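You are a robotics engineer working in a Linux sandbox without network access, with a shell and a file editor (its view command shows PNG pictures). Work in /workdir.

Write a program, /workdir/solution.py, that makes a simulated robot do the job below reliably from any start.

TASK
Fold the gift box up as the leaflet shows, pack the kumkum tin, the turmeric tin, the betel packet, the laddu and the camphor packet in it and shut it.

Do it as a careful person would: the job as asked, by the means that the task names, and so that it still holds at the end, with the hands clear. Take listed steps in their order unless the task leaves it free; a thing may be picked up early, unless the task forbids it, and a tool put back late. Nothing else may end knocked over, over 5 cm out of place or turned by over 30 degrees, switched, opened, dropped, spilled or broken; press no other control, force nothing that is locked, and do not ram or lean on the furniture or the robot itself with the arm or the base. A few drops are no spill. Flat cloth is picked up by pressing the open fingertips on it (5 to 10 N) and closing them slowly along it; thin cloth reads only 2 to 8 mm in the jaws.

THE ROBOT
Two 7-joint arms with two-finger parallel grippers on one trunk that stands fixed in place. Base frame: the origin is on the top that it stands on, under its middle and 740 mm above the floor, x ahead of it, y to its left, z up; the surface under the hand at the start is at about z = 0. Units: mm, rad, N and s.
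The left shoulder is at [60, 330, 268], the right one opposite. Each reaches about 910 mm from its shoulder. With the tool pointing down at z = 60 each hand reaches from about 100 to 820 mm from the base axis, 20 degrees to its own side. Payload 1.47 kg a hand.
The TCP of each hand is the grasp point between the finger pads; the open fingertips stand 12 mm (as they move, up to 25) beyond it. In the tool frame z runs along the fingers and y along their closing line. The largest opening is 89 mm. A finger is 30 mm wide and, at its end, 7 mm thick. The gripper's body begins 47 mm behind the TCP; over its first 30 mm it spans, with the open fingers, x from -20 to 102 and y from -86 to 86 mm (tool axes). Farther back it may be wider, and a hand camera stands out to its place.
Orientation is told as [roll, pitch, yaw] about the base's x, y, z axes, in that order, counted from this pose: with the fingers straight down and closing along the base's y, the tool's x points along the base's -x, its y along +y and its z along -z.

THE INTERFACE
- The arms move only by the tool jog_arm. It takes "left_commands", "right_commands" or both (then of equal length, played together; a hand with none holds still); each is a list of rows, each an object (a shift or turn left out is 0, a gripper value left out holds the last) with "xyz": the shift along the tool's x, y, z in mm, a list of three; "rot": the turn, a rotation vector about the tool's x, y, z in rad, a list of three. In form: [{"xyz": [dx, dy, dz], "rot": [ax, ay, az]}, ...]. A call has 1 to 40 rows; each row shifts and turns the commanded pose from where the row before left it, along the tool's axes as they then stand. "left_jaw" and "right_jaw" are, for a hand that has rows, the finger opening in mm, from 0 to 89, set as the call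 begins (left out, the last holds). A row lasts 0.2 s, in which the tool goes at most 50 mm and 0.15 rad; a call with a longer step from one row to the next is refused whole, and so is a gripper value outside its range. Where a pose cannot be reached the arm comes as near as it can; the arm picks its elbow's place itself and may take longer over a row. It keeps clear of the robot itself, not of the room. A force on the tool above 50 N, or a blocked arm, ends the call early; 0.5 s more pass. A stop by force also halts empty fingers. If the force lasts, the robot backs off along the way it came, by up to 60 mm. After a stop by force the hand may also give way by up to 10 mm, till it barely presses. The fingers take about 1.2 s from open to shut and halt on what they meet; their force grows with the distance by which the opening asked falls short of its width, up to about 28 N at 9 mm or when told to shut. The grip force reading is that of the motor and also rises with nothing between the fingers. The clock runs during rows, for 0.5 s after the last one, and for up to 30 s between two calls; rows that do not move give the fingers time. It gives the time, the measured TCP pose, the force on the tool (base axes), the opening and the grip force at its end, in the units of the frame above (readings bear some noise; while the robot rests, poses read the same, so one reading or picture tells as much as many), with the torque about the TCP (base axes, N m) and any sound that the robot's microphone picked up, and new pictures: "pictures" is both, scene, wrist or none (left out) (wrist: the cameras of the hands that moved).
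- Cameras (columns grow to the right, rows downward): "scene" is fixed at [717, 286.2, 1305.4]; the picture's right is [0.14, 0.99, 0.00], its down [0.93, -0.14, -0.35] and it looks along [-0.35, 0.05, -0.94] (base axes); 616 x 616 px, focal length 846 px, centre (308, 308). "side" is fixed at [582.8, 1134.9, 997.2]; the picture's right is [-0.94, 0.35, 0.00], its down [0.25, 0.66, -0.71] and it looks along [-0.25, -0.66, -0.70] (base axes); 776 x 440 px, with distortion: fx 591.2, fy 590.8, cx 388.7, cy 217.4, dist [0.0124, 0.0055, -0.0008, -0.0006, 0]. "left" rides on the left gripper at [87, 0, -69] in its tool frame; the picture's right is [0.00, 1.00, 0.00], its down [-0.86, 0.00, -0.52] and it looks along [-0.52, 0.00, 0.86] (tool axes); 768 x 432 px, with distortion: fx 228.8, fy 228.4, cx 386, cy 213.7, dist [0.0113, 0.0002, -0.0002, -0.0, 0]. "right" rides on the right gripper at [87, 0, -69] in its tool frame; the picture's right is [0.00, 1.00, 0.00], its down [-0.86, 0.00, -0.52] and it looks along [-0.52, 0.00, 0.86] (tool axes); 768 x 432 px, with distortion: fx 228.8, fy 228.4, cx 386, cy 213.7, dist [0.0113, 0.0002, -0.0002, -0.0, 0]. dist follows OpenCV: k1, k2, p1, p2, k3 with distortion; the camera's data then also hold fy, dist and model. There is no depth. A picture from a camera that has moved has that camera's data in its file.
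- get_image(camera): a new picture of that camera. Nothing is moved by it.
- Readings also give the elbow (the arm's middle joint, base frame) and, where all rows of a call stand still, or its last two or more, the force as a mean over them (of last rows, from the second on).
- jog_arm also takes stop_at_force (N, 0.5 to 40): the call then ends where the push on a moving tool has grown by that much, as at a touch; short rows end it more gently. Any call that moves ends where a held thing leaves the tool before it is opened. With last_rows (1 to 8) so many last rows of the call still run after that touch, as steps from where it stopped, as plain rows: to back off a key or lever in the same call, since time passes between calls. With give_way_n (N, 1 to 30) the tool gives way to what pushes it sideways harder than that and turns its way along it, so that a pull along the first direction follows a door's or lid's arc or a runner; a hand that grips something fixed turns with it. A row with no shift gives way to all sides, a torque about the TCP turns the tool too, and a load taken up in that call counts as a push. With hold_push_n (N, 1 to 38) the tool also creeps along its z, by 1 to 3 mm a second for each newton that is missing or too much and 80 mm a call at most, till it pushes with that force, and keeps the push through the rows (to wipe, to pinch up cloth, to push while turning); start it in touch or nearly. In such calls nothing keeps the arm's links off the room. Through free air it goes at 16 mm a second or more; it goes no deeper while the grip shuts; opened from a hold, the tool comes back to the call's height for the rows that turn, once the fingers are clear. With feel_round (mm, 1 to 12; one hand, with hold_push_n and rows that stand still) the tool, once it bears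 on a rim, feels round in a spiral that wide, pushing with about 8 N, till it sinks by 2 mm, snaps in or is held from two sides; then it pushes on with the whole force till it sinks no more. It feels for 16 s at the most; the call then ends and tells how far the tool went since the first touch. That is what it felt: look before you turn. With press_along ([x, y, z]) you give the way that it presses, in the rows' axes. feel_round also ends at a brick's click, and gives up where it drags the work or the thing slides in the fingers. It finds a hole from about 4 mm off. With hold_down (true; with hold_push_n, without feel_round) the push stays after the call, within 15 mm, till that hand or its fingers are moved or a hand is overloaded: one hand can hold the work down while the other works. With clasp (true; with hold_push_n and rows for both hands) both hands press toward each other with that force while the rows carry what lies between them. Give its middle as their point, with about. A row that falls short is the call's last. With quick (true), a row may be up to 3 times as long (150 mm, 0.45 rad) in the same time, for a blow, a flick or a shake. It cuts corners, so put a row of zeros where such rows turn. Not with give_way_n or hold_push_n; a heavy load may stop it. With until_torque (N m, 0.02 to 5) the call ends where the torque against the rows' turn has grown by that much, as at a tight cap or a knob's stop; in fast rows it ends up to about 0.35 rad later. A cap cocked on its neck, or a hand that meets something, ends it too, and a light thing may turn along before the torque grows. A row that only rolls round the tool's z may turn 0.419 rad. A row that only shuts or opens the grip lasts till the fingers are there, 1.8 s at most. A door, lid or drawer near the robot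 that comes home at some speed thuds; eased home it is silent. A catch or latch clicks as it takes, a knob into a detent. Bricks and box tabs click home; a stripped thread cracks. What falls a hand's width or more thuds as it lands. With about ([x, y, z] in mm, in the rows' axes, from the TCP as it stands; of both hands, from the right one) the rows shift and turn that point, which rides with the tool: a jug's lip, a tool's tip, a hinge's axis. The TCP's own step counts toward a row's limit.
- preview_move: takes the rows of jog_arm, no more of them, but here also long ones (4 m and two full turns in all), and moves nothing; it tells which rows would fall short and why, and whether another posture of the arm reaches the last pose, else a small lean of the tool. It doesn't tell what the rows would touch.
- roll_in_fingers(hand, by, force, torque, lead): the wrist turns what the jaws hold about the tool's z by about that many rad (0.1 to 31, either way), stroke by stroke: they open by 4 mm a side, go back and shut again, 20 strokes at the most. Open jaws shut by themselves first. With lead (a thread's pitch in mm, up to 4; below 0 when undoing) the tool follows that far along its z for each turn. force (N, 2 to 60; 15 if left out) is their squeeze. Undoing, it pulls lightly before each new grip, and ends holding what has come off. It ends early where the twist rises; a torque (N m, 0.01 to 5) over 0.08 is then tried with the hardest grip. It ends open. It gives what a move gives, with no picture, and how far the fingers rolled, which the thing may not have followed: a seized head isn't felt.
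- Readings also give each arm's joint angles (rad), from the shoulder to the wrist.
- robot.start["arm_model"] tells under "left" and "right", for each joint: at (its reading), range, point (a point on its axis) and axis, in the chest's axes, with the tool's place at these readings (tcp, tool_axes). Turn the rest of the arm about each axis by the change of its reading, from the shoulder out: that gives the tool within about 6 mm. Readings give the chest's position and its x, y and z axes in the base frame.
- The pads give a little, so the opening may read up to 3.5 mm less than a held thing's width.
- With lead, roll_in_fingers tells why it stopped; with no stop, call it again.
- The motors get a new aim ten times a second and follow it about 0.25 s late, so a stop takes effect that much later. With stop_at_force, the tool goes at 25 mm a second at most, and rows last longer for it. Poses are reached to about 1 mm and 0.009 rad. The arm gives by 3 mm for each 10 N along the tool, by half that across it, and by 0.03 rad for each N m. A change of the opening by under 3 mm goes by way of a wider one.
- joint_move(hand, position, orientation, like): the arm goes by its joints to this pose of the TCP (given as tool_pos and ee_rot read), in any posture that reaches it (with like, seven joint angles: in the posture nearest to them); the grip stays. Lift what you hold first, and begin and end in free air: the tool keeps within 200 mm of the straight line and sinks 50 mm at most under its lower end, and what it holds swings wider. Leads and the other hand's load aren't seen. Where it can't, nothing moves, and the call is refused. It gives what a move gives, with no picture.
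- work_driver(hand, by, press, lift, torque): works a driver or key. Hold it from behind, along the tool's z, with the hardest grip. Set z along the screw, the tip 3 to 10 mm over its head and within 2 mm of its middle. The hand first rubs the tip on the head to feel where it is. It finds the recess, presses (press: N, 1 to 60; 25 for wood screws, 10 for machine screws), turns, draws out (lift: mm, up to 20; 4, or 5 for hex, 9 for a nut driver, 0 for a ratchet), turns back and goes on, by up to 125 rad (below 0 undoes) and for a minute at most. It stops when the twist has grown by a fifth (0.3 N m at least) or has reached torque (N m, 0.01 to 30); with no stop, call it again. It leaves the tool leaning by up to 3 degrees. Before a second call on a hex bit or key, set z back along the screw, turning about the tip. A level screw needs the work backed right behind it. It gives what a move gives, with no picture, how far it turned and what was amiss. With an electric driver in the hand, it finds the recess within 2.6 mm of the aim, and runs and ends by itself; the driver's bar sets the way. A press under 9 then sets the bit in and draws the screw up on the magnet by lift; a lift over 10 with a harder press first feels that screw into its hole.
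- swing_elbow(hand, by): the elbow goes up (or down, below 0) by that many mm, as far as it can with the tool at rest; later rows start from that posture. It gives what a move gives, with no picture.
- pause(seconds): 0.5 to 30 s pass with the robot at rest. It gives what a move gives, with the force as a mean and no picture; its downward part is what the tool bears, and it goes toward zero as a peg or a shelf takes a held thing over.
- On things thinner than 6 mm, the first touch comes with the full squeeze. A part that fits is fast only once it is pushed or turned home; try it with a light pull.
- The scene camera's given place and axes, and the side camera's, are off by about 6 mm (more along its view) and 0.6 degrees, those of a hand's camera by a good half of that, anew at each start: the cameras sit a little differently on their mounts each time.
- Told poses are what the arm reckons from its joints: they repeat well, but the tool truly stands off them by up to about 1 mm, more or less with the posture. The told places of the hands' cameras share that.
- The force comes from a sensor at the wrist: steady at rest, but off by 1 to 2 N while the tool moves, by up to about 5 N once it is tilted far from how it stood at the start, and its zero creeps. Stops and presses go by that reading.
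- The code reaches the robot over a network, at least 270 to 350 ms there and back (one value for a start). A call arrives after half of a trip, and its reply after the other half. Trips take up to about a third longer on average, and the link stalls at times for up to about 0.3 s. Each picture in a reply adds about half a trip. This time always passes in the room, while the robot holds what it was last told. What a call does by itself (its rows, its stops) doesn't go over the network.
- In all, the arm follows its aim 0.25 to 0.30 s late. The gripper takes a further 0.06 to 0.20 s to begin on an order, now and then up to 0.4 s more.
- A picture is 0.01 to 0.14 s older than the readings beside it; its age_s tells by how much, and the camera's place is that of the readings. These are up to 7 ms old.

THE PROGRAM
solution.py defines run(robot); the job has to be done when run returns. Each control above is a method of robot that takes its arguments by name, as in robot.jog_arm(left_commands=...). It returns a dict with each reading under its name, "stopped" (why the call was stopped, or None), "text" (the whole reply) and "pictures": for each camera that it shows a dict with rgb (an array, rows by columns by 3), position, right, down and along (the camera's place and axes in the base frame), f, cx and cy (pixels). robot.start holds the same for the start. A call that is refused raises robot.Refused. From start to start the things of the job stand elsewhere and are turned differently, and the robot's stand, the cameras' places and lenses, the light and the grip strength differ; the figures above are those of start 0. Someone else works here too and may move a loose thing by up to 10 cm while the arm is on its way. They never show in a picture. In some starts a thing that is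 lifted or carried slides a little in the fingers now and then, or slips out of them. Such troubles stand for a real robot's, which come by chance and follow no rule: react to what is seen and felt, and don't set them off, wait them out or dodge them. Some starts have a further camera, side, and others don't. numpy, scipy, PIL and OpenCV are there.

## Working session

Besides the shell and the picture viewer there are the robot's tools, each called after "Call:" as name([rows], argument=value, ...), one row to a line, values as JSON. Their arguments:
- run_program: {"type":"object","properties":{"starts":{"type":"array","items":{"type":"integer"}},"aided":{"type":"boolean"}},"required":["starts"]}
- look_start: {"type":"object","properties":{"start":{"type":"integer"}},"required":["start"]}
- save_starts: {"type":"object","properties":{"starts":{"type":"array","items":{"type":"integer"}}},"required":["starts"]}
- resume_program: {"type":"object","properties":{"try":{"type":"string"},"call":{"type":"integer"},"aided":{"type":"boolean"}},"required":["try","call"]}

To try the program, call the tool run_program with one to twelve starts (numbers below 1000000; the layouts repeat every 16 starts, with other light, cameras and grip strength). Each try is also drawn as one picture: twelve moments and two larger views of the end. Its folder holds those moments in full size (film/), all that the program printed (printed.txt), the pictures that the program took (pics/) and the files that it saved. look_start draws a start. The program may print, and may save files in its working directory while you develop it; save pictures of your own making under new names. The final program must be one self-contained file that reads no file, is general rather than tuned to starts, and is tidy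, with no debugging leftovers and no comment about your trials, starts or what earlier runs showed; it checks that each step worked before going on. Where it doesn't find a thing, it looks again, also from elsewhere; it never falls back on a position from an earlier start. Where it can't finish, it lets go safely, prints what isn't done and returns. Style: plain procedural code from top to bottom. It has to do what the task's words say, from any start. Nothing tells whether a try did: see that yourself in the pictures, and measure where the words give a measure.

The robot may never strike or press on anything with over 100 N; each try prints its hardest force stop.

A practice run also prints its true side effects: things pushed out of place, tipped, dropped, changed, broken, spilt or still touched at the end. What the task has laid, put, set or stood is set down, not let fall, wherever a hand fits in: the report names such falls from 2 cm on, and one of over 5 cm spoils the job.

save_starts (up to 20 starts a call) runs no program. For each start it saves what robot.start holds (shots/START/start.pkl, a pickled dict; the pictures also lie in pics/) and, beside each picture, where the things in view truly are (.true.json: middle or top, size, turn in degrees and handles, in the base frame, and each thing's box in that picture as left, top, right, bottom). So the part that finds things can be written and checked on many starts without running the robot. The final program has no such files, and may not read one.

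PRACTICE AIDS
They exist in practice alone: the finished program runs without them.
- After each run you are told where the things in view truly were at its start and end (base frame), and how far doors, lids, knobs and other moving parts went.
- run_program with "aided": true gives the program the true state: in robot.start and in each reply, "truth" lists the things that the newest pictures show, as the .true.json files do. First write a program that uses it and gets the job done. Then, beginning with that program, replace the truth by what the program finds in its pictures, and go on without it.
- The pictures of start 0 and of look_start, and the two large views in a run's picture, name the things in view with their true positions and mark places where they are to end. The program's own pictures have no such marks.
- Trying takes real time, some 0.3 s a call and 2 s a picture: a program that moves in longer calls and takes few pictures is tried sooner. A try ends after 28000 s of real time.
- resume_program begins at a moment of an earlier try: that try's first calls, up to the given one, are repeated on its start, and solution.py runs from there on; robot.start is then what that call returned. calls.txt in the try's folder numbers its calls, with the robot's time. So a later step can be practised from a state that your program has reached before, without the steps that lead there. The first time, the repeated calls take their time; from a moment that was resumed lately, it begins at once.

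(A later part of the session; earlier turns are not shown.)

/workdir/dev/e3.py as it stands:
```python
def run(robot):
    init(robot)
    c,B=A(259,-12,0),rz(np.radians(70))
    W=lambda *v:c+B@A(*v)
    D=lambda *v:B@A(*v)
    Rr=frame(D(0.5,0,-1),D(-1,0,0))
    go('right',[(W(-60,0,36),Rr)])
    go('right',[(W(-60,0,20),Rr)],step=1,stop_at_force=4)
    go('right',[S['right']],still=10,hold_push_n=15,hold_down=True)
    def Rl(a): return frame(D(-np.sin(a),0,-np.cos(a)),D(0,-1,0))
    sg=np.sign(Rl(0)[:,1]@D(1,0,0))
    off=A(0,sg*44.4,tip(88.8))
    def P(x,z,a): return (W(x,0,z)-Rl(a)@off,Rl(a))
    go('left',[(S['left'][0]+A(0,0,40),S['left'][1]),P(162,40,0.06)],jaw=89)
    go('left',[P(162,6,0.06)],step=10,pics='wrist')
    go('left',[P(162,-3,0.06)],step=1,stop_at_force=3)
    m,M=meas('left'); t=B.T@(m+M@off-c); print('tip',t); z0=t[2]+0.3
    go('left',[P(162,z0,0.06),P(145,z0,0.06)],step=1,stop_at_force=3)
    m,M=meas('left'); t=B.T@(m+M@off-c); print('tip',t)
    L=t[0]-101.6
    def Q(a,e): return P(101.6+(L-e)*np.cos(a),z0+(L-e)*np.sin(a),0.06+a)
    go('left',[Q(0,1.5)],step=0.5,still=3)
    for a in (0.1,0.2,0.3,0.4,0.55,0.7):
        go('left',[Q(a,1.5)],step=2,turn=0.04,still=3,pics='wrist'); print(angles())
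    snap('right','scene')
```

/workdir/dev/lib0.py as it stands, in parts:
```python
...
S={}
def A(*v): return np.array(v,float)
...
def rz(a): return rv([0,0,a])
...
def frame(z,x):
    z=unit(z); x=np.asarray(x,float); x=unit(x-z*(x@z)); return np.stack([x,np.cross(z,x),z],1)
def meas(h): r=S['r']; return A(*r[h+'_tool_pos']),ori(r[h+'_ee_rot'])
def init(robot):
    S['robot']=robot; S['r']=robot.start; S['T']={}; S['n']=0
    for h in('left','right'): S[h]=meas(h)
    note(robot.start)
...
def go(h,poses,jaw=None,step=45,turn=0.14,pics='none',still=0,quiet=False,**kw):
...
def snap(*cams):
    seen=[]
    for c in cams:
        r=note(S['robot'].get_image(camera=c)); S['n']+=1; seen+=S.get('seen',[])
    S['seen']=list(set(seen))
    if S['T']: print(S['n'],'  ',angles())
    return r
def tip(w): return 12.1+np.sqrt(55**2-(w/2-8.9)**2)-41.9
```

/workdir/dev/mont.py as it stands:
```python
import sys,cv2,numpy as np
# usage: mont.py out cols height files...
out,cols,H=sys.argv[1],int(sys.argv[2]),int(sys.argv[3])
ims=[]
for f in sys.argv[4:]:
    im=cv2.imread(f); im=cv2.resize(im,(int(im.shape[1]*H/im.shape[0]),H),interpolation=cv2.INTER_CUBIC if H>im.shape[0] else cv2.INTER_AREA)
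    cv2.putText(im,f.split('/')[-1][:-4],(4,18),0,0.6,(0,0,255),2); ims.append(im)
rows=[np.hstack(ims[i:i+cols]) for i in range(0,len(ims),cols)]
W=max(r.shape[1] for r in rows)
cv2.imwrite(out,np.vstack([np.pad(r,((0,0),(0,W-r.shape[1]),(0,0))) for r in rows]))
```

Call:
resume_program(try="002_start9", call=7, aided=true)

```text
start 9: the program ran to its end; ended at 57 s after 16 calls; force stops 1, the hardest at 53 N; side effects: none; picture: runs/005_start9/film.png
truly, at the start (base frame, mm): gift box middle [259.0, -12.0, 2.0], turned 70.0 degrees; kumkum tin middle [186.0, -224.0, 19.0], turned -106.0 degrees; gift box inside top [257.0, -11.0, 3.0], turned 70.0 degrees; turmeric tin middle [186.0, -307.0, 19.0], turned -102.0 degrees; betel packet middle [342.0, -236.0, 19.0], turned -94.0 degrees; laddu middle [262.0, -272.0, 24.0], turned -98.0 degrees; camphor packet middle [337.0, -323.0, 19.0], turned -90.0 degrees; gift box inner wall middle [397.0, -62.0, 2.0], turned to -0.0 degrees (shut 90.0, open 0.0); gift box wall top middle [370.0, -52.0, 2.0], turned to -0.0 degrees (shut 90.0, open 0.0); gift box front wall middle [343.0, -43.0, 2.0], turned to -0.0 degrees (shut 90.0, open 0.0); gift box right front ear middle [387.0, 77.0, 2.0], turned to -0.0 degrees (shut 90.0, open 0.0); gift box left front ear middle [300.0, -162.0, 2.0], turned to -0.0 degrees (shut 90.0, open 0.0); gift box right side middle [302.0, 108.0, 2.0], turned to 0.0 degrees (shut 90.0, open 0.0); gift box left side middle [215.0, -131.0, 2.0], turned to 0.0 degrees (shut 90.0, open 0.0); purple felt board middle [262.0, -272.0, 5.0], turned -96.0 degrees; gift box back wall middle [174.0, 19.0, 2.0], turned to -0.0 degrees (shut 90.0, open 0.0)
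truly, at the end (base frame, mm): gift box middle [256.0, -19.0, 2.0], turned 70.0 degrees; kumkum tin middle [186.0, -224.0, 19.0], turned -106.0 degrees; gift box inside top [254.0, -18.0, 3.0], turned 70.0 degrees; turmeric tin middle [186.0, -307.0, 19.0], turned -102.0 degrees; betel packet middle [342.0, -236.0, 19.0], turned -94.0 degrees; laddu middle [262.0, -272.0, 24.0], turned -98.0 degrees; camphor packet middle [337.0, -323.0, 19.0], turned -90.0 degrees; gift box right side middle [300.0, 100.0, 2.0], turned to 0.0 degrees (shut 90.0, open 0.0); gift box left side middle [212.0, -138.0, 2.0], turned to 0.2 degrees (shut 90.0, open 0.0); gift box front wall middle [340.0, -50.0, 2.0], turned to 0.0 degrees (shut 90.0, open 0.0); gift box back wall middle [172.0, 12.0, 2.0], turned to -0.0 degrees (shut 90.0, open 0.0); gift box right back ear middle [217.0, 131.0, 2.0], turned to 0.1 degrees (shut 90.0, open 0.0); gift box right front ear middle [385.0, 69.0, 2.0], turned to 0.0 degrees (shut 90.0, open 0.0); gift box left front ear middle [296.0, -169.0, 2.0], turned to -0.0 degrees (shut 90.0, open 0.0); gift box left back ear middle [128.0, -107.0, 2.0], turned to 0.1 degrees (shut 90.0, open 0.0); gift box wall top middle [367.0, -60.0, 2.0], turned to -0.0 degrees (shut 90.0, open 0.0)
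truly, parts that move: gift box inner wall turns from 90 (shut) to 0 (open) degrees: -0 at the start, -0 to -0 on the way, -0 at the end; gift box wall top turns from 90 (shut) to 0 (open) degrees: -0 at the start, -0 to -0 on the way, -0 at the end; gift box front wall turns from 90 (shut) to 0 (open) degrees: -0 at the start, -0 to -0 on the way, 0 at the end; gift box right front ear turns from 90 (shut) to 0 (open) degrees: -0 at the start, -0 to -0 on the way, 0 at the end; gift box left front ear turns from 90 (shut) to 0 (open) degrees: -0 at the start, -0 to -0 on the way, -0 at the end; gift box right side turns from 90 (shut) to 0 (open) degrees: 0 at the start, 0 to 0 on the way, 0 at the end; gift box left side turns from 90 (shut) to 0 (open) degrees: 0 at the start, 0 to 0.2 on the way, 0.2 at the end; gift box back wall turns from 90 (shut) to 0 (open) degrees: -0 at the start, -0 to -0 on the way, -0 at the end
1 right t 20.4 err [-0.4  0.1 -0.3] rerr 0.003 pos [238.1 -68.3  35.7] F [0.1, 0.2, -0.5] w 0.0 stop  []
2 right t 22.7 err [ 0.2  0.7 11.7] rerr 0.004 pos [238.7 -67.7  31.7] F [0.6, 0.6, 0.6] w 0.0 stop stopped in row 7 (right hand): the force on the to []
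3 right t 24.4 err [ 0.6  0.7 -0.5] rerr 0.015 pos [239.3 -67.   31.2] F [0.2, -0.5, 4.1] w 0.0 stop stopped in row 3 (right hand): the force on the to []
4 left t 28.0 err [-0.2  0.   0.2] rerr 0.005 pos [299.3  99.3  55. ] F [-0.1, 0.5, -0.3] w 88.7 stop  []
5 left t 29.8 err [-0.2 -0.2 -0.4] rerr 0.006 pos [299.3  99.1  20.4] F [-0.1, -0.1, 0.4] w 88.7 stop  []
6 left t 32.6 err [0.  0.3 3. ] rerr 0.005 pos [299.5  99.6  14.8] F [-1.4, -0.2, 2.3] w 88.7 stop stopped in row 8 (left hand): the force on the too []
tip [162.4   0.2   0.1]
7 left t 37.2 err [0.7 1.4 0.1] rerr 0.003 pos [294.4  84.7  15.4] F [-0.1, -1.0, 1.4] w 88.7 stop stopped in row 18 (left hand): the force on the to []
tip [146.5  -0.2   0.4]
8 left t 39.5 err [ 0.3  0.1 -0.5] rerr 0.006 pos [294.   83.4  14.8] F [0.2, 1.6, 3.8] w 88.7 stop  []
9 left t 42.0 err [ 0.2 -0.1 -1.3] rerr 0.007 pos [294.4  84.6  22.6] F [0.0, -0.1, 0.4] w 88.7 stop  []
box [256.0, -19.0, 2.0] yaw 70.0 tilt 0 | bw=-0 fw=0 lbe=0 lfe=-0 ls=0 rbe=0 rfe=0 rs=0 wt=-0
10 left t 44.7 err [-0.4 -0.1 -0.7] rerr 0.008 pos [294.3  86.   31.6] F [-0.1, 0.1, 0.3] w 88.7 stop  []
box [256.0, -19.0, 2.0] yaw 70.0 tilt 0 | bw=-0 fw=0 lbe=0 lfe=-0 ls=0 rbe=0 rfe=0 rs=0 wt=-0
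11 left t 47.5 err [-0.1 -0.1 -1. ] rerr 0.007 pos [295.1  87.3  39.3] F [-0.1, -0.3, 0.0] w 88.7 stop  []
box [256.0, -19.0, 2.0] yaw 70.0 tilt 0 | bw=-0 fw=0 lbe=0 lfe=-0 ls=0 rbe=0 rfe=0 rs=0 wt=-0
12 left t 50.0 err [ 0.  -0.1 -1.2] rerr 0.005 pos [295.7  88.7  46.8] F [0.2, 0.2, -0.3] w 88.7 stop  []
box [256.0, -19.0, 2.0] yaw 70.0 tilt 0 | bw=-0 fw=0 lbe=0 lfe=-0 ls=0 rbe=0 rfe=0 rs=0 wt=-0
13 left t 52.9 err [-0.5  0.2 -0.7] rerr 0.006 pos [295.9  90.8  57.9] F [0.6, 0.4, 0.1] w 88.7 stop  []
box [256.0, -19.0, 2.0] yaw 70.0 tilt 0 | bw=-0 fw=0 lbe=0 lfe=-0 ls=0 rbe=0 rfe=0 rs=0 wt=-0
14 left t 55.6 err [-0.3  0.3 -1.2] rerr 0.008 pos [296.7  92.6  66.6] F [0.3, -0.1, -0.1] w 88.7 stop  []
box [256.0, -19.0, 2.0] yaw 70.0 tilt 0 | bw=-0 fw=0 lbe=0 lfe=-0 ls=0 rbe=0 rfe=0 rs=0 wt=-0
16    box [256.0, -19.0, 2.0] yaw 70.0 tilt 0 | bw=-0 fw=0 lbe=0 lfe=-0 ls=0 rbe=0 rfe=0 rs=0 wt=-0
```

```bash
cd /workdir; head -12 runs/005_start9/printed.txt | cut -c1-600; python3 dev/mont.py /tmp/a.png 3 340 runs/005_start9/pics/*.png
```

```text
1 right t 20.4 err [-0.4  0.1 -0.3] rerr 0.003 pos [238.1 -68.3  35.7] F [0.1, 0.2, -0.5] w 0.0 stop  []
2 right t 22.7 err [ 0.2  0.7 11.7] rerr 0.004 pos [238.7 -67.7  31.7] F [0.6, 0.6, 0.6] w 0.0 stop stopped in row 7 (right hand): the force on the to []
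3 right t 24.4 err [ 0.6  0.7 -0.5] rerr 0.015 pos [239.3 -67.   31.2] F [0.2, -0.5, 4.1] w 0.0 stop stopped in row 3 (right hand): the force on the to []
4 left t 28.0 err [-0.2  0.   0.2] rerr 0.005 pos [299.3  99.3  55. ] F [-0.1, 0.5, -0.3] w 88.7 stop  []
5 left t 29.8 err [-0.2 -0.2 -0.4] rerr 0.006 pos [299.3  99.1  20.4] F [-0.1, -0.1, 0.4] w 88.7 stop  []
6 left t 32.6 err [0.  0.3 3. ] rerr 0.005 pos [299.5  99.6  14.8] F [-1.4, -0.2, 2.3] w 88.7 stop stopped in row 8 (left hand): the force on the too []
tip [162.4   0.2   0.1]
7 left t 37.2 err [0.7 1.4 0.1] rerr 0.003 pos [294.4  84.7  15.4] F [-0.1, -1.0, 1.4] w 88.7 stop stopped in row 18 (left hand): the force on the to []
tip [146.5  -0.2   0.4]
8 left t 39.5 err [ 0.3  0.1 -0.5] rerr 0.006 pos [294.   83.4  14.8] F [0.2, 1.6, 3.8] w 88.7 stop  []
9 left t 42.0 err [ 0.2 -0.1 -1.3] rerr 0.007 pos [294.4  84.6  22.6] F [0.0, -0.1, 0.4] w 88.7 stop  []
box [256.0, -19.0, 2.0] yaw 70.0 tilt 0 | bw=-0 fw=0 lbe=0 lfe=-0 ls=0 rbe=0 rfe=0 rs=0 wt=-0
```

View /tmp/a.png

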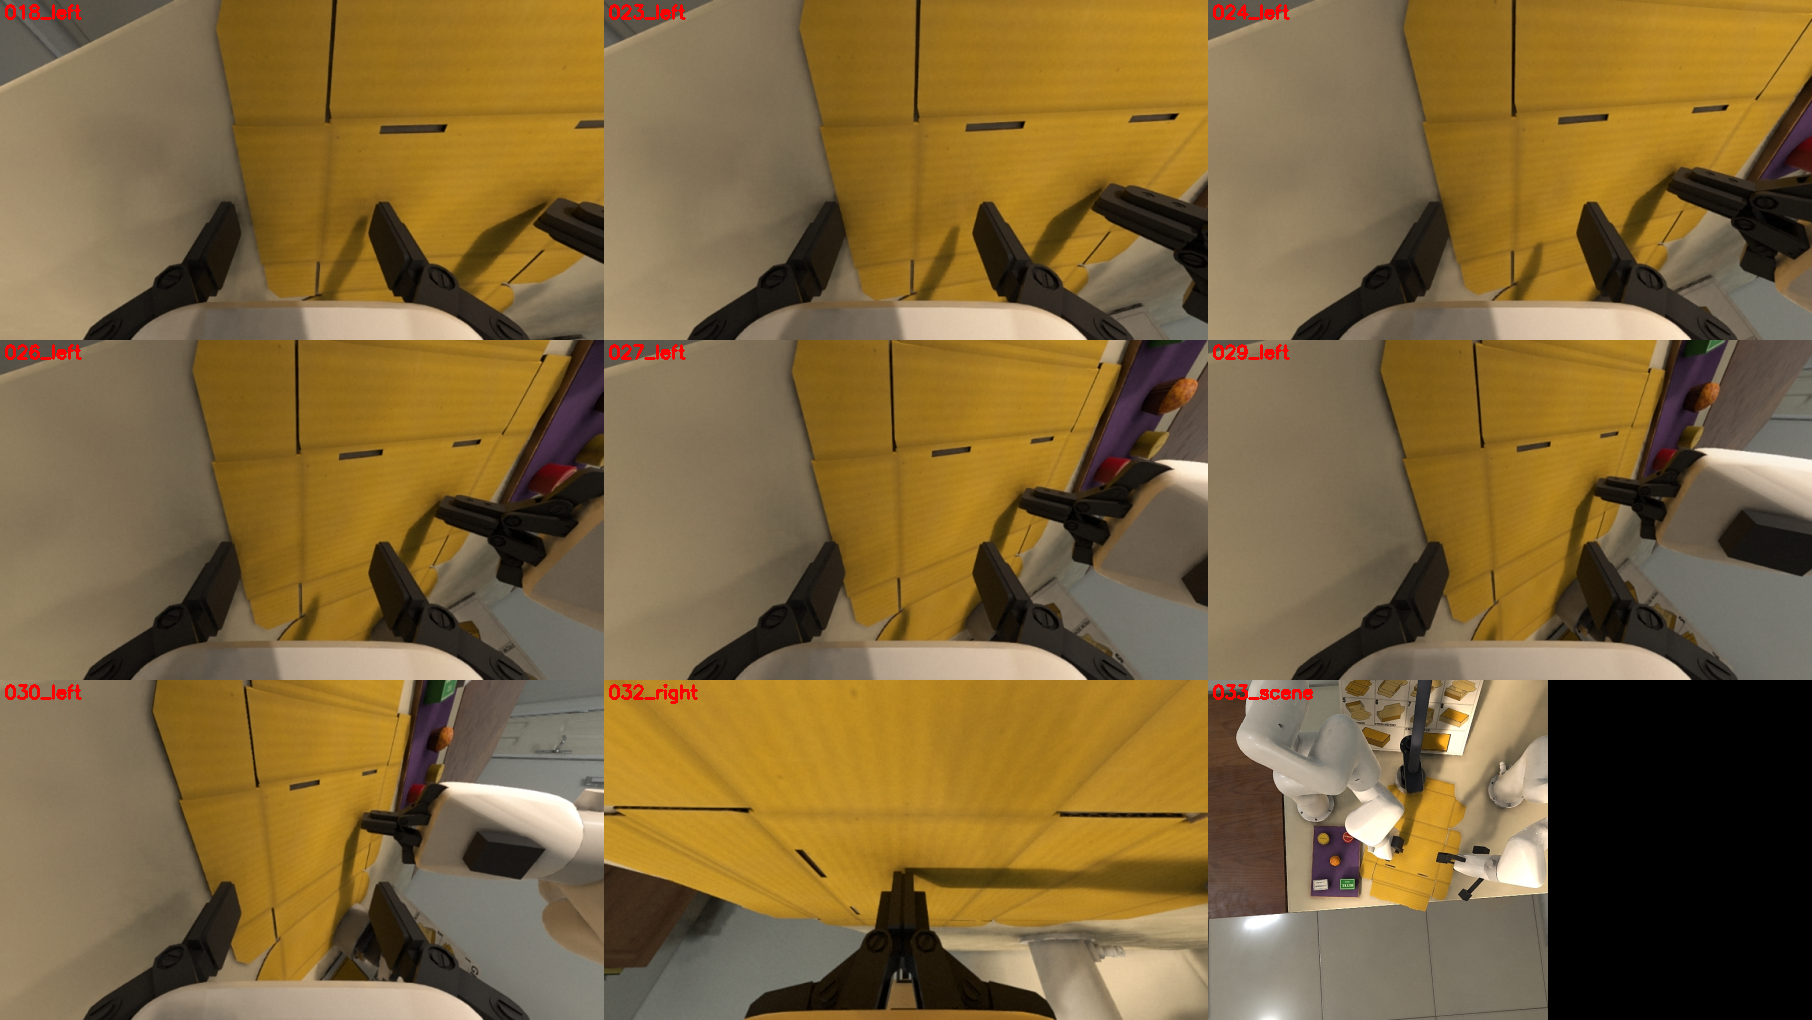

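```bash
cd /workdir; cat > dev/e4.py <<'E'
def run(robot):
    init(robot)
    c,B=A(259,-12,0),rz(np.radians(70))
    W=lambda *v:c+B@A(*v)
    D=lambda *v:B@A(*v)
    go('left',[(S['left'][0]+A(0,100,140),S['left'][1])])
    for w,tl in ((0,0),(80,0),(40,0)):
        print('w',w,tl)
        Rr=frame(D(tl,0,-1),D(-1,0,0))
        go('right',[(W(-20,0,tip(w)+15),Rr)],jaw=w,still=5,quiet=True)
        go('right',[(W(-20,0,tip(w)+6),Rr)],quiet=True)
        go('right',[(W(-20,0,tip(w)-2),Rr)],step=1,stop_at_force=3)
        for k in range(4):
            r=go('right',[(S['right'][0]-A(0,0,0.7),Rr)],step=0.35,still=3)
            if r['stopped']: break
        print('pause',robot.pause(seconds=5)['right_contact_force'])
        go('right',[(W(-20,0,tip(w)+5),Rr)],quiet=True)
        go('right',[(W(-20,0,tip(w)-2),Rr)],step=1,stop_at_force=3,quiet=True)
        go('right',[S['right']],still=12,hold_push_n=8,hold_down=True)
        print('pause',robot.pause(seconds=5)['right_contact_force'])
        go('right',[(W(-20,0,tip(w)+15),Rr)],quiet=True)
E
cat dev/lib0.py dev/e4.py > solution.py
```

```text
(no output)
```

Call:
resume_program(try="002_start9", call=7, aided=true)

```text
start 9: the program ran to its end; ended at 118 s after 40 calls; force stops 0; side effects: none; picture: runs/006_start9/film.png
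truly, at the start (base frame, mm): gift box middle [259.0, -12.0, 2.0], turned 70.0 degrees; kumkum tin middle [186.0, -224.0, 19.0], turned -106.0 degrees; gift box inside top [257.0, -11.0, 3.0], turned 70.0 degrees; turmeric tin middle [186.0, -307.0, 19.0], turned -102.0 degrees; betel packet middle [342.0, -236.0, 19.0], turned -94.0 degrees; laddu middle [262.0, -272.0, 24.0], turned -98.0 degrees; camphor packet middle [337.0, -323.0, 19.0], turned -90.0 degrees; gift box inner wall middle [397.0, -62.0, 2.0], turned to -0.0 degrees (shut 90.0, open 0.0); gift box wall top middle [370.0, -52.0, 2.0], turned to -0.0 degrees (shut 90.0, open 0.0); gift box front wall middle [343.0, -43.0, 2.0], turned to -0.0 degrees (shut 90.0, open 0.0); gift box right front ear middle [387.0, 77.0, 2.0], turned to -0.0 degrees (shut 90.0, open 0.0); gift box left front ear middle [300.0, -162.0, 2.0], turned to -0.0 degrees (shut 90.0, open 0.0); gift box right side middle [302.0, 108.0, 2.0], turned to 0.0 degrees (shut 90.0, open 0.0); gift box left side middle [215.0, -131.0, 2.0], turned to 0.0 degrees (shut 90.0, open 0.0); purple felt board middle [262.0, -272.0, 5.0], turned -96.0 degrees; gift box back wall middle [174.0, 19.0, 2.0], turned to -0.0 degrees (shut 90.0, open 0.0)
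truly, at the end (base frame, mm): gift box middle [259.0, -11.0, 2.0], turned 70.0 degrees; kumkum tin middle [186.0, -224.0, 19.0], turned -106.0 degrees; gift box inside top [258.0, -11.0, 3.0], turned 70.0 degrees; turmeric tin middle [186.0, -307.0, 19.0], turned -102.0 degrees; betel packet middle [342.0, -236.0, 19.0], turned -94.0 degrees; laddu middle [262.0, -272.0, 24.0], turned -98.0 degrees; camphor packet middle [337.0, -323.0, 19.0], turned -90.0 degrees; gift box back wall middle [175.0, 19.0, 2.0], turned to 0.0 degrees (shut 90.0, open 0.0); gift box front wall middle [344.0, -42.0, 2.0], turned to 0.0 degrees (shut 90.0, open 0.0); gift box left side middle [216.0, -131.0, 2.0], turned to 0.0 degrees (shut 90.0, open 0.0); gift box wall top middle [371.0, -52.0, 2.0], turned to -0.0 degrees (shut 90.0, open 0.0); gift box left back ear middle [132.0, -100.0, 2.0], turned to 0.0 degrees (shut 90.0, open 0.0); gift box left front ear middle [301.0, -161.0, 2.0], turned to -0.0 degrees (shut 90.0, open 0.0); gift box inner wall middle [398.0, -61.0, 2.0], turned to -0.0 degrees (shut 90.0, open 0.0); gift box right side middle [303.0, 108.0, 2.0], turned to 0.0 degrees (shut 90.0, open 0.0); gift box right back ear middle [219.0, 139.0, 2.0], turned to 0.0 degrees (shut 90.0, open 0.0)
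truly, parts that move: gift box inner wall turns from 90 (shut) to 0 (open) degrees: -0 at the start, -0 to -0 on the way, -0 at the end; gift box wall top turns from 90 (shut) to 0 (open) degrees: -0 at the start, -0 to -0 on the way, -0 at the end; gift box front wall turns from 90 (shut) to 0 (open) degrees: -0 at the start, -0 to -0 on the way, 0 at the end; gift box right front ear turns from 90 (shut) to 0 (open) degrees: -0 at the start, -0 to -0 on the way, 0 at the end; gift box left front ear turns from 90 (shut) to 0 (open) degrees: -0 at the start, -0 to -0 on the way, -0 at the end; gift box right side turns from 90 (shut) to 0 (open) degrees: 0 at the start, 0 to 0 on the way, 0 at the end; gift box left side turns from 90 (shut) to 0 (open) degrees: 0 at the start, 0 to 0 on the way, 0 at the end; gift box back wall turns from 90 (shut) to 0 (open) degrees: -0 at the start, -0 to -0 on the way, 0 at the end
1 left t 19.7 err [ 0.  -0.3  1. ] rerr 0.004 pos [321.8 261.3 170.4] F [-0.4, -0.3, 0.2] w 0.0 stop  []
w 0 0
4 right t 25.4 err [-0.2 -0.3  4.9] rerr 0.004 pos [252.  -31.1  27.4] F [-0.1, -0.3, 0.3] w 0.0 stop stopped in row 5 (right hand): the force on the to []
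5 right t 27.3 err [0.2 0.1 0.7] rerr 0.005 pos [252.2 -31.   27.4] F [0.1, 0.2, 2.0] w 0.0 stop  []
6 right t 29.1 err [0.2 0.1 1.4] rerr 0.005 pos [252.2 -31.   27.4] F [0.2, 0.1, 2.0] w 0.0 stop  []
7 right t 31.2 err [0.2 0.1 2. ] rerr 0.003 pos [252.2 -31.   27.3] F [-1.1, -1.1, 5.8] w 0.0 stop  []
8 right t 33.2 err [0.2 0.1 2.7] rerr 0.003 pos [252.2 -31.   27.3] F [-1.0, -1.2, 5.8] w 0.0 stop  []
pause [-0.9, -1.2, 5.6]
11 right t 45.6 err [ 0.  -0.1 -0.2] rerr 0.003 pos [252.3 -30.8  27.2] F [-1.9, -0.9, 5.9] w 0.0 stop  []
pause [-2.3, -1.4, 8.6]
w 80 0
15 right t 57.7 err [0.3 0.3 5.1] rerr 0.006 pos [252.5 -30.5  18.7] F [0.1, 0.1, 0.6] w 80.0 stop stopped in row 4 (right hand): the force on the to []
16 right t 59.7 err [0.2 0.1 0.6] rerr 0.006 pos [252.7 -30.4  18.6] F [-0.1, 0.8, 2.5] w 80.0 stop  []
17 right t 61.7 err [0.2 0.1 1.3] rerr 0.006 pos [252.7 -30.4  18.6] F [-0.1, 0.9, 2.5] w 80.0 stop  []
18 right t 63.6 err [0.1 0.2 1.8] rerr 0.006 pos [252.6 -30.3  18.4] F [0.3, 0.4, 4.9] w 80.4 stop  []
19 right t 65.5 err [0.1 0.2 2.5] rerr 0.006 pos [252.6 -30.3  18.4] F [0.4, 0.3, 5.0] w 80.4 stop  []
pause [0.2, 0.4, 4.9]
22 right t 78.0 err [ 0.4  0.  -0.8] rerr 0.004 pos [252.5 -30.6  18.1] F [-1.2, -1.3, 8.3] w 81.1 stop  []
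pause [-0.9, -1.3, 8.5]
w 40 0
26 right t 90.6 err [ 0.  -0.6  5. ] rerr 0.005 pos [252.2 -31.4  27.1] F [-0.1, 0.5, 0.1] w 39.5 stop stopped in row 5 (right hand): the force on the to []
27 right t 92.6 err [0.2 0.2 0.6] rerr 0.006 pos [252.4 -31.2  27. ] F [-0.6, -0.2, 2.5] w 40.1 stop  []
28 right t 94.6 err [0.2 0.2 1.3] rerr 0.006 pos [252.4 -31.2  27. ] F [-1.0, -0.7, 3.0] w 40.1 stop  []
29 right t 96.5 err [0.3 0.2 1.9] rerr 0.006 pos [252.5 -31.2  26.9] F [-2.1, -1.3, 5.8] w 40.1 stop  []
30 right t 98.4 err [0.3 0.2 2.6] rerr 0.006 pos [252.5 -31.2  26.9] F [-1.8, -1.3, 5.7] w 40.1 stop  []
pause [-1.6, -1.3, 5.5]
33 right t 110.8 err [ 0.   0.1 -0.1] rerr 0.001 pos [252.7 -30.   27.1] F [-0.1, -0.9, 6.1] w 40.1 stop  []
pause [-1.8, -1.9, 8.4]
```

```bash
cd /workdir; python3 - <<'E'
s=open('dev/e3.py').read()
s=s.replace("Rr=frame(D(0.5,0,-1),D(-1,0,0))","Rr=frame(D(0,0,-1),D(-1,0,0))")
s=s.replace("go('right',[S['right']],still=10,hold_push_n=15,hold_down=True)","go('right',[(S['right'][0]-A(0,0,6),Rr)],step=1,still=3)")
s=s.replace("W(-60,0,36)","W(-70,0,36)").replace("W(-60,0,20)","W(-70,0,20)")
open('dev/e3.py','w').write(s)
E
cat dev/lib0.py dev/e3.py > solution.py
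```

```text
(no output)
```

Call:
resume_program(try="002_start9", call=7, aided=true)

```text
start 9: the program ran to its end; ended at 56 s after 16 calls; force stops 0; side effects: gift box is still touched; picture: runs/007_start9/film.png
truly, at the start (base frame, mm): gift box middle [259.0, -12.0, 2.0], turned 70.0 degrees; kumkum tin middle [186.0, -224.0, 19.0], turned -106.0 degrees; gift box inside top [257.0, -11.0, 3.0], turned 70.0 degrees; turmeric tin middle [186.0, -307.0, 19.0], turned -102.0 degrees; betel packet middle [342.0, -236.0, 19.0], turned -94.0 degrees; laddu middle [262.0, -272.0, 24.0], turned -98.0 degrees; camphor packet middle [337.0, -323.0, 19.0], turned -90.0 degrees; gift box inner wall middle [397.0, -62.0, 2.0], turned to -0.0 degrees (shut 90.0, open 0.0); gift box wall top middle [370.0, -52.0, 2.0], turned to -0.0 degrees (shut 90.0, open 0.0); gift box front wall middle [343.0, -43.0, 2.0], turned to -0.0 degrees (shut 90.0, open 0.0); gift box right front ear middle [387.0, 77.0, 2.0], turned to -0.0 degrees (shut 90.0, open 0.0); gift box left front ear middle [300.0, -162.0, 2.0], turned to -0.0 degrees (shut 90.0, open 0.0); gift box right side middle [302.0, 108.0, 2.0], turned to 0.0 degrees (shut 90.0, open 0.0); gift box left side middle [215.0, -131.0, 2.0], turned to 0.0 degrees (shut 90.0, open 0.0); purple felt board middle [262.0, -272.0, 5.0], turned -96.0 degrees; gift box back wall middle [174.0, 19.0, 2.0], turned to -0.0 degrees (shut 90.0, open 0.0)
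truly, at the end (base frame, mm): gift box middle [259.0, -12.0, 2.0], turned 70.0 degrees; kumkum tin middle [186.0, -224.0, 19.0], turned -106.0 degrees; gift box inside top [258.0, -11.0, 3.0], turned 70.0 degrees; turmeric tin middle [186.0, -307.0, 19.0], turned -102.0 degrees; betel packet middle [342.0, -236.0, 19.0], turned -94.0 degrees; laddu middle [262.0, -272.0, 24.0], turned -98.0 degrees; camphor packet middle [337.0, -323.0, 19.0], turned -90.0 degrees; gift box left side middle [216.0, -131.0, 2.0], turned to 0.1 degrees (shut 90.0, open 0.0); gift box right side middle [302.0, 108.0, 2.0], turned to 0.0 degrees (shut 90.0, open 0.0); gift box left front ear middle [300.0, -162.0, 2.0], turned to -0.0 degrees (shut 90.0, open 0.0); gift box left back ear middle [132.0, -101.0, 2.0], turned to 0.1 degrees (shut 90.0, open 0.0); gift box right front ear middle [387.0, 77.0, 2.0], turned to 0.0 degrees (shut 90.0, open 0.0); gift box front wall middle [344.0, -42.0, 2.0], turned to 0.0 degrees (shut 90.0, open 0.0); gift box right back ear middle [218.0, 138.0, 2.0], turned to 0.0 degrees (shut 90.0, open 0.0); gift box back wall middle [175.0, 19.0, 2.0], turned to 0.0 degrees (shut 90.0, open 0.0); gift box wall top middle [371.0, -52.0, 2.0], turned to -0.0 degrees (shut 90.0, open 0.0)
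truly, parts that move: gift box inner wall turns from 90 (shut) to 0 (open) degrees: -0 at the start, -0 to -0 on the way, -0 at the end; gift box wall top turns from 90 (shut) to 0 (open) degrees: -0 at the start, -0 to -0 on the way, -0 at the end; gift box front wall turns from 90 (shut) to 0 (open) degrees: -0 at the start, -0 to -0 on the way, 0 at the end; gift box right front ear turns from 90 (shut) to 0 (open) degrees: -0 at the start, -0 to -0 on the way, 0 at the end; gift box left front ear turns from 90 (shut) to 0 (open) degrees: -0 at the start, -0 to -0 on the way, -0 at the end; gift box right side turns from 90 (shut) to 0 (open) degrees: 0 at the start, 0 to 0 on the way, 0 at the end; gift box left side turns from 90 (shut) to 0 (open) degrees: 0 at the start, 0 to 0.1 on the way, 0.1 at the end; gift box back wall turns from 90 (shut) to 0 (open) degrees: -0 at the start, -0 to 0.1 on the way, 0 at the end
1 right t 19.5 err [ 0.2 -0.4  0.2] rerr 0.006 pos [235.3 -78.2  36.2] F [0.2, 0.1, -0.2] w 0.0 stop  []
2 right t 22.6 err [ 0.6 -0.   7.5] rerr 0.006 pos [235.7 -77.8  27.5] F [0.3, -0.1, 0.2] w 0.0 stop stopped in row 11 (right hand): the force on the t []
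3 right t 25.4 err [0.  0.1 5.6] rerr 0.009 pos [235.7 -77.7  27.1] F [-5.1, -4.3, 19.6] w 0.0 stop  []
4 left t 28.9 err [-0.6  0.2  0.1] rerr 0.004 pos [298.9  99.5  54.9] F [0.2, 0.0, 0.2] w 88.7 stop  []
5 left t 30.6 err [-0.8 -0.3 -0.1] rerr 0.003 pos [298.7  99.   20.7] F [0.1, -0.4, -0.2] w 88.7 stop  []
6 left t 33.4 err [0.1 0.  3.1] rerr 0.003 pos [299.6  99.3  14.9] F [-0.2, 0.0, 0.5] w 88.7 stop stopped in row 8 (left hand): the force on the too []
tip [162.1  -0.    0.1]
7 left t 35.8 err [ 4.5 12.4 -0.2] rerr 0.003 pos [298.2  95.7  15.1] F [0.0, -0.6, 1.8] w 88.7 stop stopped in row 7 (left hand): the force on the too []
tip [158.2  -0.1   0.3]
8 left t 38.0 err [-0.4  0.6 -0.5] rerr 0.006 pos [297.3  94.9  14.8] F [-2.1, 1.9, 5.2] w 88.7 stop  []
9 left t 40.6 err [-0.4  0.4  0. ] rerr 0.005 pos [297.8  96.1  25.1] F [-0.1, -0.2, 0.1] w 88.7 stop  []
box [259.0, -12.0, 2.0] yaw 70.0 tilt 0 | bw=0 fw=0 lbe=0 lfe=0 ls=0 rbe=0 rfe=0 rs=0 wt=-0
10 left t 43.4 err [-0.2 -0.2  0.2] rerr 0.009 pos [298.4  96.7  34.8] F [0.1, 0.4, 0.2] w 88.7 stop  []
box [259.0, -12.0, 2.0] yaw 70.0 tilt 0 | bw=0 fw=0 lbe=0 lfe=0 ls=0 rbe=0 rfe=0 rs=0 wt=-0
11 left t 46.1 err [ 0.2 -0.4  0.1] rerr 0.005 pos [299.2  97.6  43.9] F [0.2, -0.1, 0.3] w 88.7 stop  []
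box [259.0, -12.0, 2.0] yaw 70.0 tilt 0 | bw=0 fw=0 lbe=0 lfe=0 ls=0 rbe=0 rfe=0 rs=0 wt=-0
12 left t 48.8 err [-0.4  0.5 -0.1] rerr 0.004 pos [299.   99.4  52.5] F [0.1, -0.2, -0.2] w 88.7 stop  []
box [259.0, -12.0, 2.0] yaw 70.0 tilt 0 | bw=0 fw=0 lbe=0 lfe=0 ls=0 rbe=0 rfe=0 rs=0 wt=-0
13 left t 51.9 err [-0.3 -0.1 -0.1] rerr 0.009 pos [299.5  99.9  64.6] F [0.2, 0.2, 0.1] w 88.7 stop  []
box [259.0, -12.0, 2.0] yaw 70.0 tilt 0 | bw=0 fw=0 lbe=0 lfe=0 ls=0 rbe=0 rfe=0 rs=0 wt=-0
14 left t 54.8 err [-0.1  0.  -0.6] rerr 0.005 pos [299.9 100.8  74.8] F [0.4, -0.1, 0.1] w 88.7 stop  []
box [259.0, -12.0, 2.0] yaw 70.0 tilt 0 | bw=0 fw=0 lbe=0 lfe=0 ls=0 rbe=0 rfe=0 rs=0 wt=-0
16    box [259.0, -12.0, 2.0] yaw 70.0 tilt 0 | bw=0 fw=0 lbe=0 lfe=-0 ls=0 rbe=0 rfe=0 rs=0 wt=-0
```

```bash
cd /workdir; cat > dev/e3.py <<'E'
def run(robot):
    init(robot)
    c,B=A(259.2,-11.7,0),rz(np.radians(70))
    W=lambda *v:c+B@A(*v)
    D=lambda *v:B@A(*v)
    def Rl(a): return frame(D(-np.sin(a),0,-np.cos(a)),D(0,-1,0))
    sg=np.sign(Rl(0)[:,1]@D(1,0,0))
    off=A(0,sg*44.4,tip(88.8))
    def P(x,z,a): return (W(x,0,z)-Rl(a)@off,Rl(a))
    def rep():
        m,M=meas('left'); print('   tip',B.T@(m+M@off-c),'F',B.T@A(*S['r']['left_contact_force']), S['T'].get('gift box right side',{}).get('now'))
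    z0=0.3
    go('left',[P(155,z0,0.06)],step=1,still=3,quiet=True);rep()
    for x in (153,152,151):
        go('left',[P(x,z0,0.06)],step=1,still=3,quiet=True);rep()
    L=153-101.6
    def Q(a,e): return P(101.6+(L-e)*np.cos(a),z0+(L-e)*np.sin(a),0.06+a)
    for a in (0.05,0.1,0.2,0.3,0.4,0.55,0.7):
        go('left',[Q(a,2)],step=2,turn=0.04,still=3,pics='wrist',quiet=True); rep()
    snap('right','scene')
E
cat dev/lib0.py dev/e3.py > solution.py; cat runs/007_start9/calls.txt | head -20
```

```text
1 5.0 s joint_move
2 7.2 s joint_move
3 8.9 s jog_arm
4 11.3 s jog_arm
5 14.8 s jog_arm
6 16.4 s jog_arm
7 18.0 s jog_arm
8 19.5 s jog_arm
9 22.6 s jog_arm
10 25.4 s jog_arm
11 28.9 s jog_arm
12 30.6 s jog_arm
13 33.4 s jog_arm
14 35.8 s jog_arm
15 38.0 s jog_arm
16 40.6 s jog_arm
17 43.4 s jog_arm
18 46.1 s jog_arm
19 48.8 s jog_arm
20 51.9 s jog_arm
```

Call:
resume_program(try="007_start9", call=14, aided=true)

```text
start 9: the program ran to its end; ended at 63 s after 13 calls; force stops 0; side effects: gift box is still touched; picture: runs/008_start9/film.png
truly, at the start (base frame, mm): gift box middle [259.0, -12.0, 2.0], turned 70.0 degrees; kumkum tin middle [186.0, -224.0, 19.0], turned -106.0 degrees; gift box inside top [257.0, -11.0, 3.0], turned 70.0 degrees; turmeric tin middle [186.0, -307.0, 19.0], turned -102.0 degrees; betel packet middle [342.0, -236.0, 19.0], turned -94.0 degrees; laddu middle [262.0, -272.0, 24.0], turned -98.0 degrees; camphor packet middle [337.0, -323.0, 19.0], turned -90.0 degrees; gift box inner wall middle [397.0, -62.0, 2.0], turned to -0.0 degrees (shut 90.0, open 0.0); gift box wall top middle [370.0, -52.0, 2.0], turned to -0.0 degrees (shut 90.0, open 0.0); gift box front wall middle [343.0, -43.0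, 2.0], turned to -0.0 degrees (shut 90.0, open 0.0); gift box right front ear middle [387.0, 77.0, 2.0], turned to -0.0 degrees (shut 90.0, open 0.0); gift box left front ear middle [300.0, -162.0, 2.0], turned to -0.0 degrees (shut 90.0, open 0.0); gift box right side middle [302.0, 108.0, 2.0], turned to 0.0 degrees (shut 90.0, open 0.0); gift box left side middle [215.0, -131.0, 2.0], turned to 0.0 degrees (shut 90.0, open 0.0); purple felt board middle [262.0, -272.0, 5.0], turned -96.0 degrees; gift box back wall middle [174.0, 19.0, 2.0], turned to -0.0 degrees (shut 90.0, open 0.0)
truly, at the end (base frame, mm): gift box middle [259.0, -13.0, 2.0], turned 70.0 degrees; kumkum tin middle [186.0, -224.0, 19.0], turned -106.0 degrees; gift box inside top [257.0, -13.0, 3.0], turned 70.0 degrees; turmeric tin middle [186.0, -307.0, 19.0], turned -102.0 degrees; betel packet middle [342.0, -236.0, 19.0], turned -94.0 degrees; laddu middle [262.0, -272.0, 24.0], turned -98.0 degrees; camphor packet middle [337.0, -323.0, 19.0], turned -90.0 degrees; gift box left side middle [215.0, -133.0, 2.0], turned to 0.1 degrees (shut 90.0, open 0.0); gift box right side middle [302.0, 106.0, 2.0], turned to 0.0 degrees (shut 90.0, open 0.0); gift box left front ear middle [300.0, -163.0, 2.0], turned to -0.0 degrees (shut 90.0, open 0.0); gift box left back ear middle [131.0, -102.0, 2.0], turned to 0.1 degrees (shut 90.0, open 0.0); gift box right front ear middle [387.0, 75.0, 2.0], turned to 0.0 degrees (shut 90.0, open 0.0); gift box right back ear middle [218.0, 137.0, 2.0], turned to 0.0 degrees (shut 90.0, open 0.0); gift box front wall middle [343.0, -44.0, 2.0], turned to 0.0 degrees (shut 90.0, open 0.0); gift box back wall middle [174.0, 18.0, 2.0], turned to 0.0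 degrees (shut 90.0, open 0.0); gift box wall top middle [370.0, -54.0, 2.0], turned to -0.0 degrees (shut 90.0, open 0.0)
truly, parts that move: gift box inner wall turns from 90 (shut) to 0 (open) degrees: -0 at the start, -0 to -0 on the way, -0 at the end; gift box wall top turns from 90 (shut) to 0 (open) degrees: -0 at the start, -0 to -0 on the way, -0 at the end; gift box front wall turns from 90 (shut) to 0 (open) degrees: -0 at the start, -0 to -0 on the way, 0 at the end; gift box right front ear turns from 90 (shut) to 0 (open) degrees: -0 at the start, -0 to -0 on the way, 0 at the end; gift box left front ear turns from 90 (shut) to 0 (open) degrees: -0 at the start, -0 to -0 on the way, -0 at the end; gift box right side turns from 90 (shut) to 0 (open) degrees: 0 at the start, 0 to 0 on the way, 0 at the end; gift box left side turns from 90 (shut) to 0 (open) degrees: 0 at the start, 0 to 0.1 on the way, 0.1 at the end; gift box back wall turns from 90 (shut) to 0 (open) degrees: -0 at the start, -0 to 0.1 on the way, 0 at the end
   tip [155.    0.5   0.7] F [-0.   0.1 -0.2] 0.0
   tip [153.8   0.1   0.2] F [ 0.1 -0.3  0.8] 0.0
   tip [152.6   0.7   0.3] F [0.6 0.  0.7] 0.0
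   tip [151.7   0.3   0.1] F [1.  1.3 1.5] -0.0
   tip [151.    0.4   3.1] F [ 0.1 -0.3  0. ] 0.0
   tip [150.9   0.3   4.8] F [-0.1  0.1 -0.3] 0.0
   tip [150.3   0.5   9.9] F [-0.4  0.1 -0.3] 0.0
   tip [149.1  -0.1  14.4] F [0.3 0.2 0.1] 0.0
   tip [147.2   0.   19.2] F [ 0.2 -0.2 -0.4] 0.0
   tip [144.3  -0.   25.7] F [-0.2  0.2  0.5] 0.0
   tip [139.5   0.1  31.5] F [0.2 0.1 0.1] 0.0
13    box [259.0, -13.0, 2.0] yaw 70.0 tilt 0 | bw=0 fw=0 lbe=0 lfe=-0 ls=0 rbe=0 rfe=0 rs=0 wt=-0
```

```bash
cd /workdir; python3 - <<'E'
s=open('dev/e3.py').read()
s=s.replace("S['T'].get('gift box right side',{}).get('now'))","S['T'].get('gift box right side',{}).get('now'),'R',B.T@(meas('right')[0]-c),B.T@A(*S['r']['right_contact_force']))")
s=s.replace("for x in (153,152,151):","for x in (153,151,149,147):").replace("Q(a,2)","Q(a,6)")
open('dev/e3.py','w').write(s)
E
cat dev/lib0.py dev/e3.py > solution.py
```

```text
(no output)
```

Call:
resume_program(try="007_start9", call=14, aided=true)

```text
start 9: the program ran to its end; ended at 65 s after 14 calls; force stops 0; side effects: gift box is still touched; picture: runs/009_start9/film.png
truly, at the start (base frame, mm): gift box middle [259.0, -12.0, 2.0], turned 70.0 degrees; kumkum tin middle [186.0, -224.0, 19.0], turned -106.0 degrees; gift box inside top [257.0, -11.0, 3.0], turned 70.0 degrees; turmeric tin middle [186.0, -307.0, 19.0], turned -102.0 degrees; betel packet middle [342.0, -236.0, 19.0], turned -94.0 degrees; laddu middle [262.0, -272.0, 24.0], turned -98.0 degrees; camphor packet middle [337.0, -323.0, 19.0], turned -90.0 degrees; gift box inner wall middle [397.0, -62.0, 2.0], turned to -0.0 degrees (shut 90.0, open 0.0); gift box wall top middle [370.0, -52.0, 2.0], turned to -0.0 degrees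 (shut 90.0, open 0.0); gift box front wall middle [343.0, -43.0, 2.0], turned to -0.0 degrees (shut 90.0, open 0.0); gift box right front ear middle [387.0, 77.0, 2.0], turned to -0.0 degrees (shut 90.0, open 0.0); gift box left front ear middle [300.0, -162.0, 2.0], turned to -0.0 degrees (shut 90.0, open 0.0); gift box right side middle [302.0, 108.0, 2.0], turned to 0.0 degrees (shut 90.0, open 0.0); gift box left side middle [215.0, -131.0, 2.0], turned to 0.0 degrees (shut 90.0, open 0.0); purple felt board middle [262.0, -272.0, 5.0], turned -96.0 degrees; gift box back wall middle [174.0, 19.0, 2.0], turned to -0.0 degrees (shut 90.0, open 0.0)
truly, at the end (base frame, mm): gift box middle [257.0, -17.0, 2.0], turned 70.0 degrees; kumkum tin middle [186.0, -224.0, 19.0], turned -106.0 degrees; gift box inside top [255.0, -17.0, 3.0], turned 70.0 degrees; turmeric tin middle [186.0, -307.0, 19.0], turned -102.0 degrees; betel packet middle [342.0, -236.0, 19.0], turned -94.0 degrees; laddu middle [262.0, -272.0, 24.0], turned -98.0 degrees; camphor packet middle [337.0, -323.0, 19.0], turned -90.0 degrees; gift box left side middle [213.0, -136.0, 2.0], turned to 0.1 degrees (shut 90.0, open 0.0); gift box right side middle [301.0, 102.0, 2.0], turned to 0.0 degrees (shut 90.0, open 0.0); gift box left front ear middle [297.0, -167.0, 2.0], turned to -0.0 degrees (shut 90.0, open 0.0); gift box front wall middle [341.0, -48.0, 2.0], turned to 0.0 degrees (shut 90.0, open 0.0); gift box right back ear middle [217.0, 133.0, 2.0], turned to 0.0 degrees (shut 90.0, open 0.0); gift box right front ear middle [385.0, 71.0, 2.0], turned to 0.0 degrees (shut 90.0, open 0.0); gift box left back ear middle [129.0, -105.0, 2.0], turned to 0.1 degrees (shut 90.0, open 0.0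); gift box back wall middle [173.0, 14.0, 2.0], turned to 0.0 degrees (shut 90.0, open 0.0); gift box wall top middle [368.0, -58.0, 2.0], turned to -0.0 degrees (shut 90.0, open 0.0)
truly, parts that move: gift box inner wall turns from 90 (shut) to 0 (open) degrees: -0 at the start, -0 to -0 on the way, -0 at the end; gift box wall top turns from 90 (shut) to 0 (open) degrees: -0 at the start, -0 to -0 on the way, -0 at the end; gift box front wall turns from 90 (shut) to 0 (open) degrees: -0 at the start, -0 to -0 on the way, 0 at the end; gift box right front ear turns from 90 (shut) to 0 (open) degrees: -0 at the start, -0 to -0 on the way, 0 at the end; gift box left front ear turns from 90 (shut) to 0 (open) degrees: -0 at the start, -0 to -0 on the way, -0 at the end; gift box right side turns from 90 (shut) to 0 (open) degrees: 0 at the start, 0 to 0 on the way, 0 at the end; gift box left side turns from 90 (shut) to 0 (open) degrees: 0 at the start, 0 to 0.1 on the way, 0.1 at the end; gift box back wall turns from 90 (shut) to 0 (open) degrees: -0 at the start, -0 to -0 on the way, 0 at the end
   tip [155.    0.5   0.7] F [ 0.   0.2 -0.3] 0.0 R [-69.9  -0.3  27.5] [ 0.1 -0.4  0. ]
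   tip [153.8   0.1   0.2] F [ 0.2 -0.2  0.8] 0.0 R [-69.9  -0.3  27.5] [-0.1 -0.4 -0.1]
   tip [151.1   0.9   0.3] F [0.3 1.1 1.1] -0.0 R [-69.8  -0.3  27.5] [-0.  -0.2 -0.2]
   tip [149.   -0.1   0.1] F [0.6 0.6 1.1] -0.0 R [-69.9  -0.3  27.5] [-0.2 -0.1  0. ]
   tip [147.2   0.3   0.1] F [0.8 0.6 0.8] -0.0 R [-69.9  -0.3  27.5] [-0.2 -0.1  0.1]
   tip [146.9  -0.    2.2] F [-0.3 -0.  -0.2] 0.0 R [-69.8  -0.3  27.5] [ 0.4 -0.2  0. ]
   tip [147.    0.8   4.9] F [ 0.   0.  -0.5] 0.0 R [-69.8  -0.3  27.5] [ 0.3 -0.2  0.2]
   tip [146.2   0.5   8.6] F [ 0.6 -0.1  0.1] 0.0 R [-69.9  -0.3  27.5] [ 0.3 -0.1  0.4]
   tip [145.1   0.5  13.5] F [ 0.1 -0.1 -0.1] 0.0 R [-69.9  -0.3  27.5] [ 0.6 -0.1  0.2]
   tip [143.3   0.4  17.6] F [ 0.2 -0.2  0.2] 0.0 R [-69.8  -0.3  27.5] [ 0.3 -0.4 -0.1]
   tip [140.8   0.1  23.5] F [-0.   0.1 -0.3] 0.0 R [-69.8  -0.3  27.5] [ 0.5 -0.2  0.1]
   tip [136.7   0.2  29.8] F [0.  0.  0.4] 0.0 R [-69.8  -0.3  27.5] [0.5 0.1 0.2]
14    box [257.0, -17.0, 2.0] yaw 70.0 tilt 0 | bw=0 fw=0 lbe=0 lfe=-0 ls=0 rbe=0 rfe=0 rs=0 wt=-0
```

```bash
cd /workdir; python3 - <<'E'
s=open('dev/e3.py').read()
s=s.replace("    z0=0.3\n","    z0=0.3\n    go('right',[S['right']],still=15,hold_push_n=15,hold_down=True)\n")
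s=s.replace("for x in (153,151,149,147):","for x in (153,152,151,150):").replace("Q(a,6)","Q(a,3)")
open('dev/e3.py','w').write(s)
E
cat dev/lib0.py dev/e3.py > solution.py
```

```text
(no output)
```

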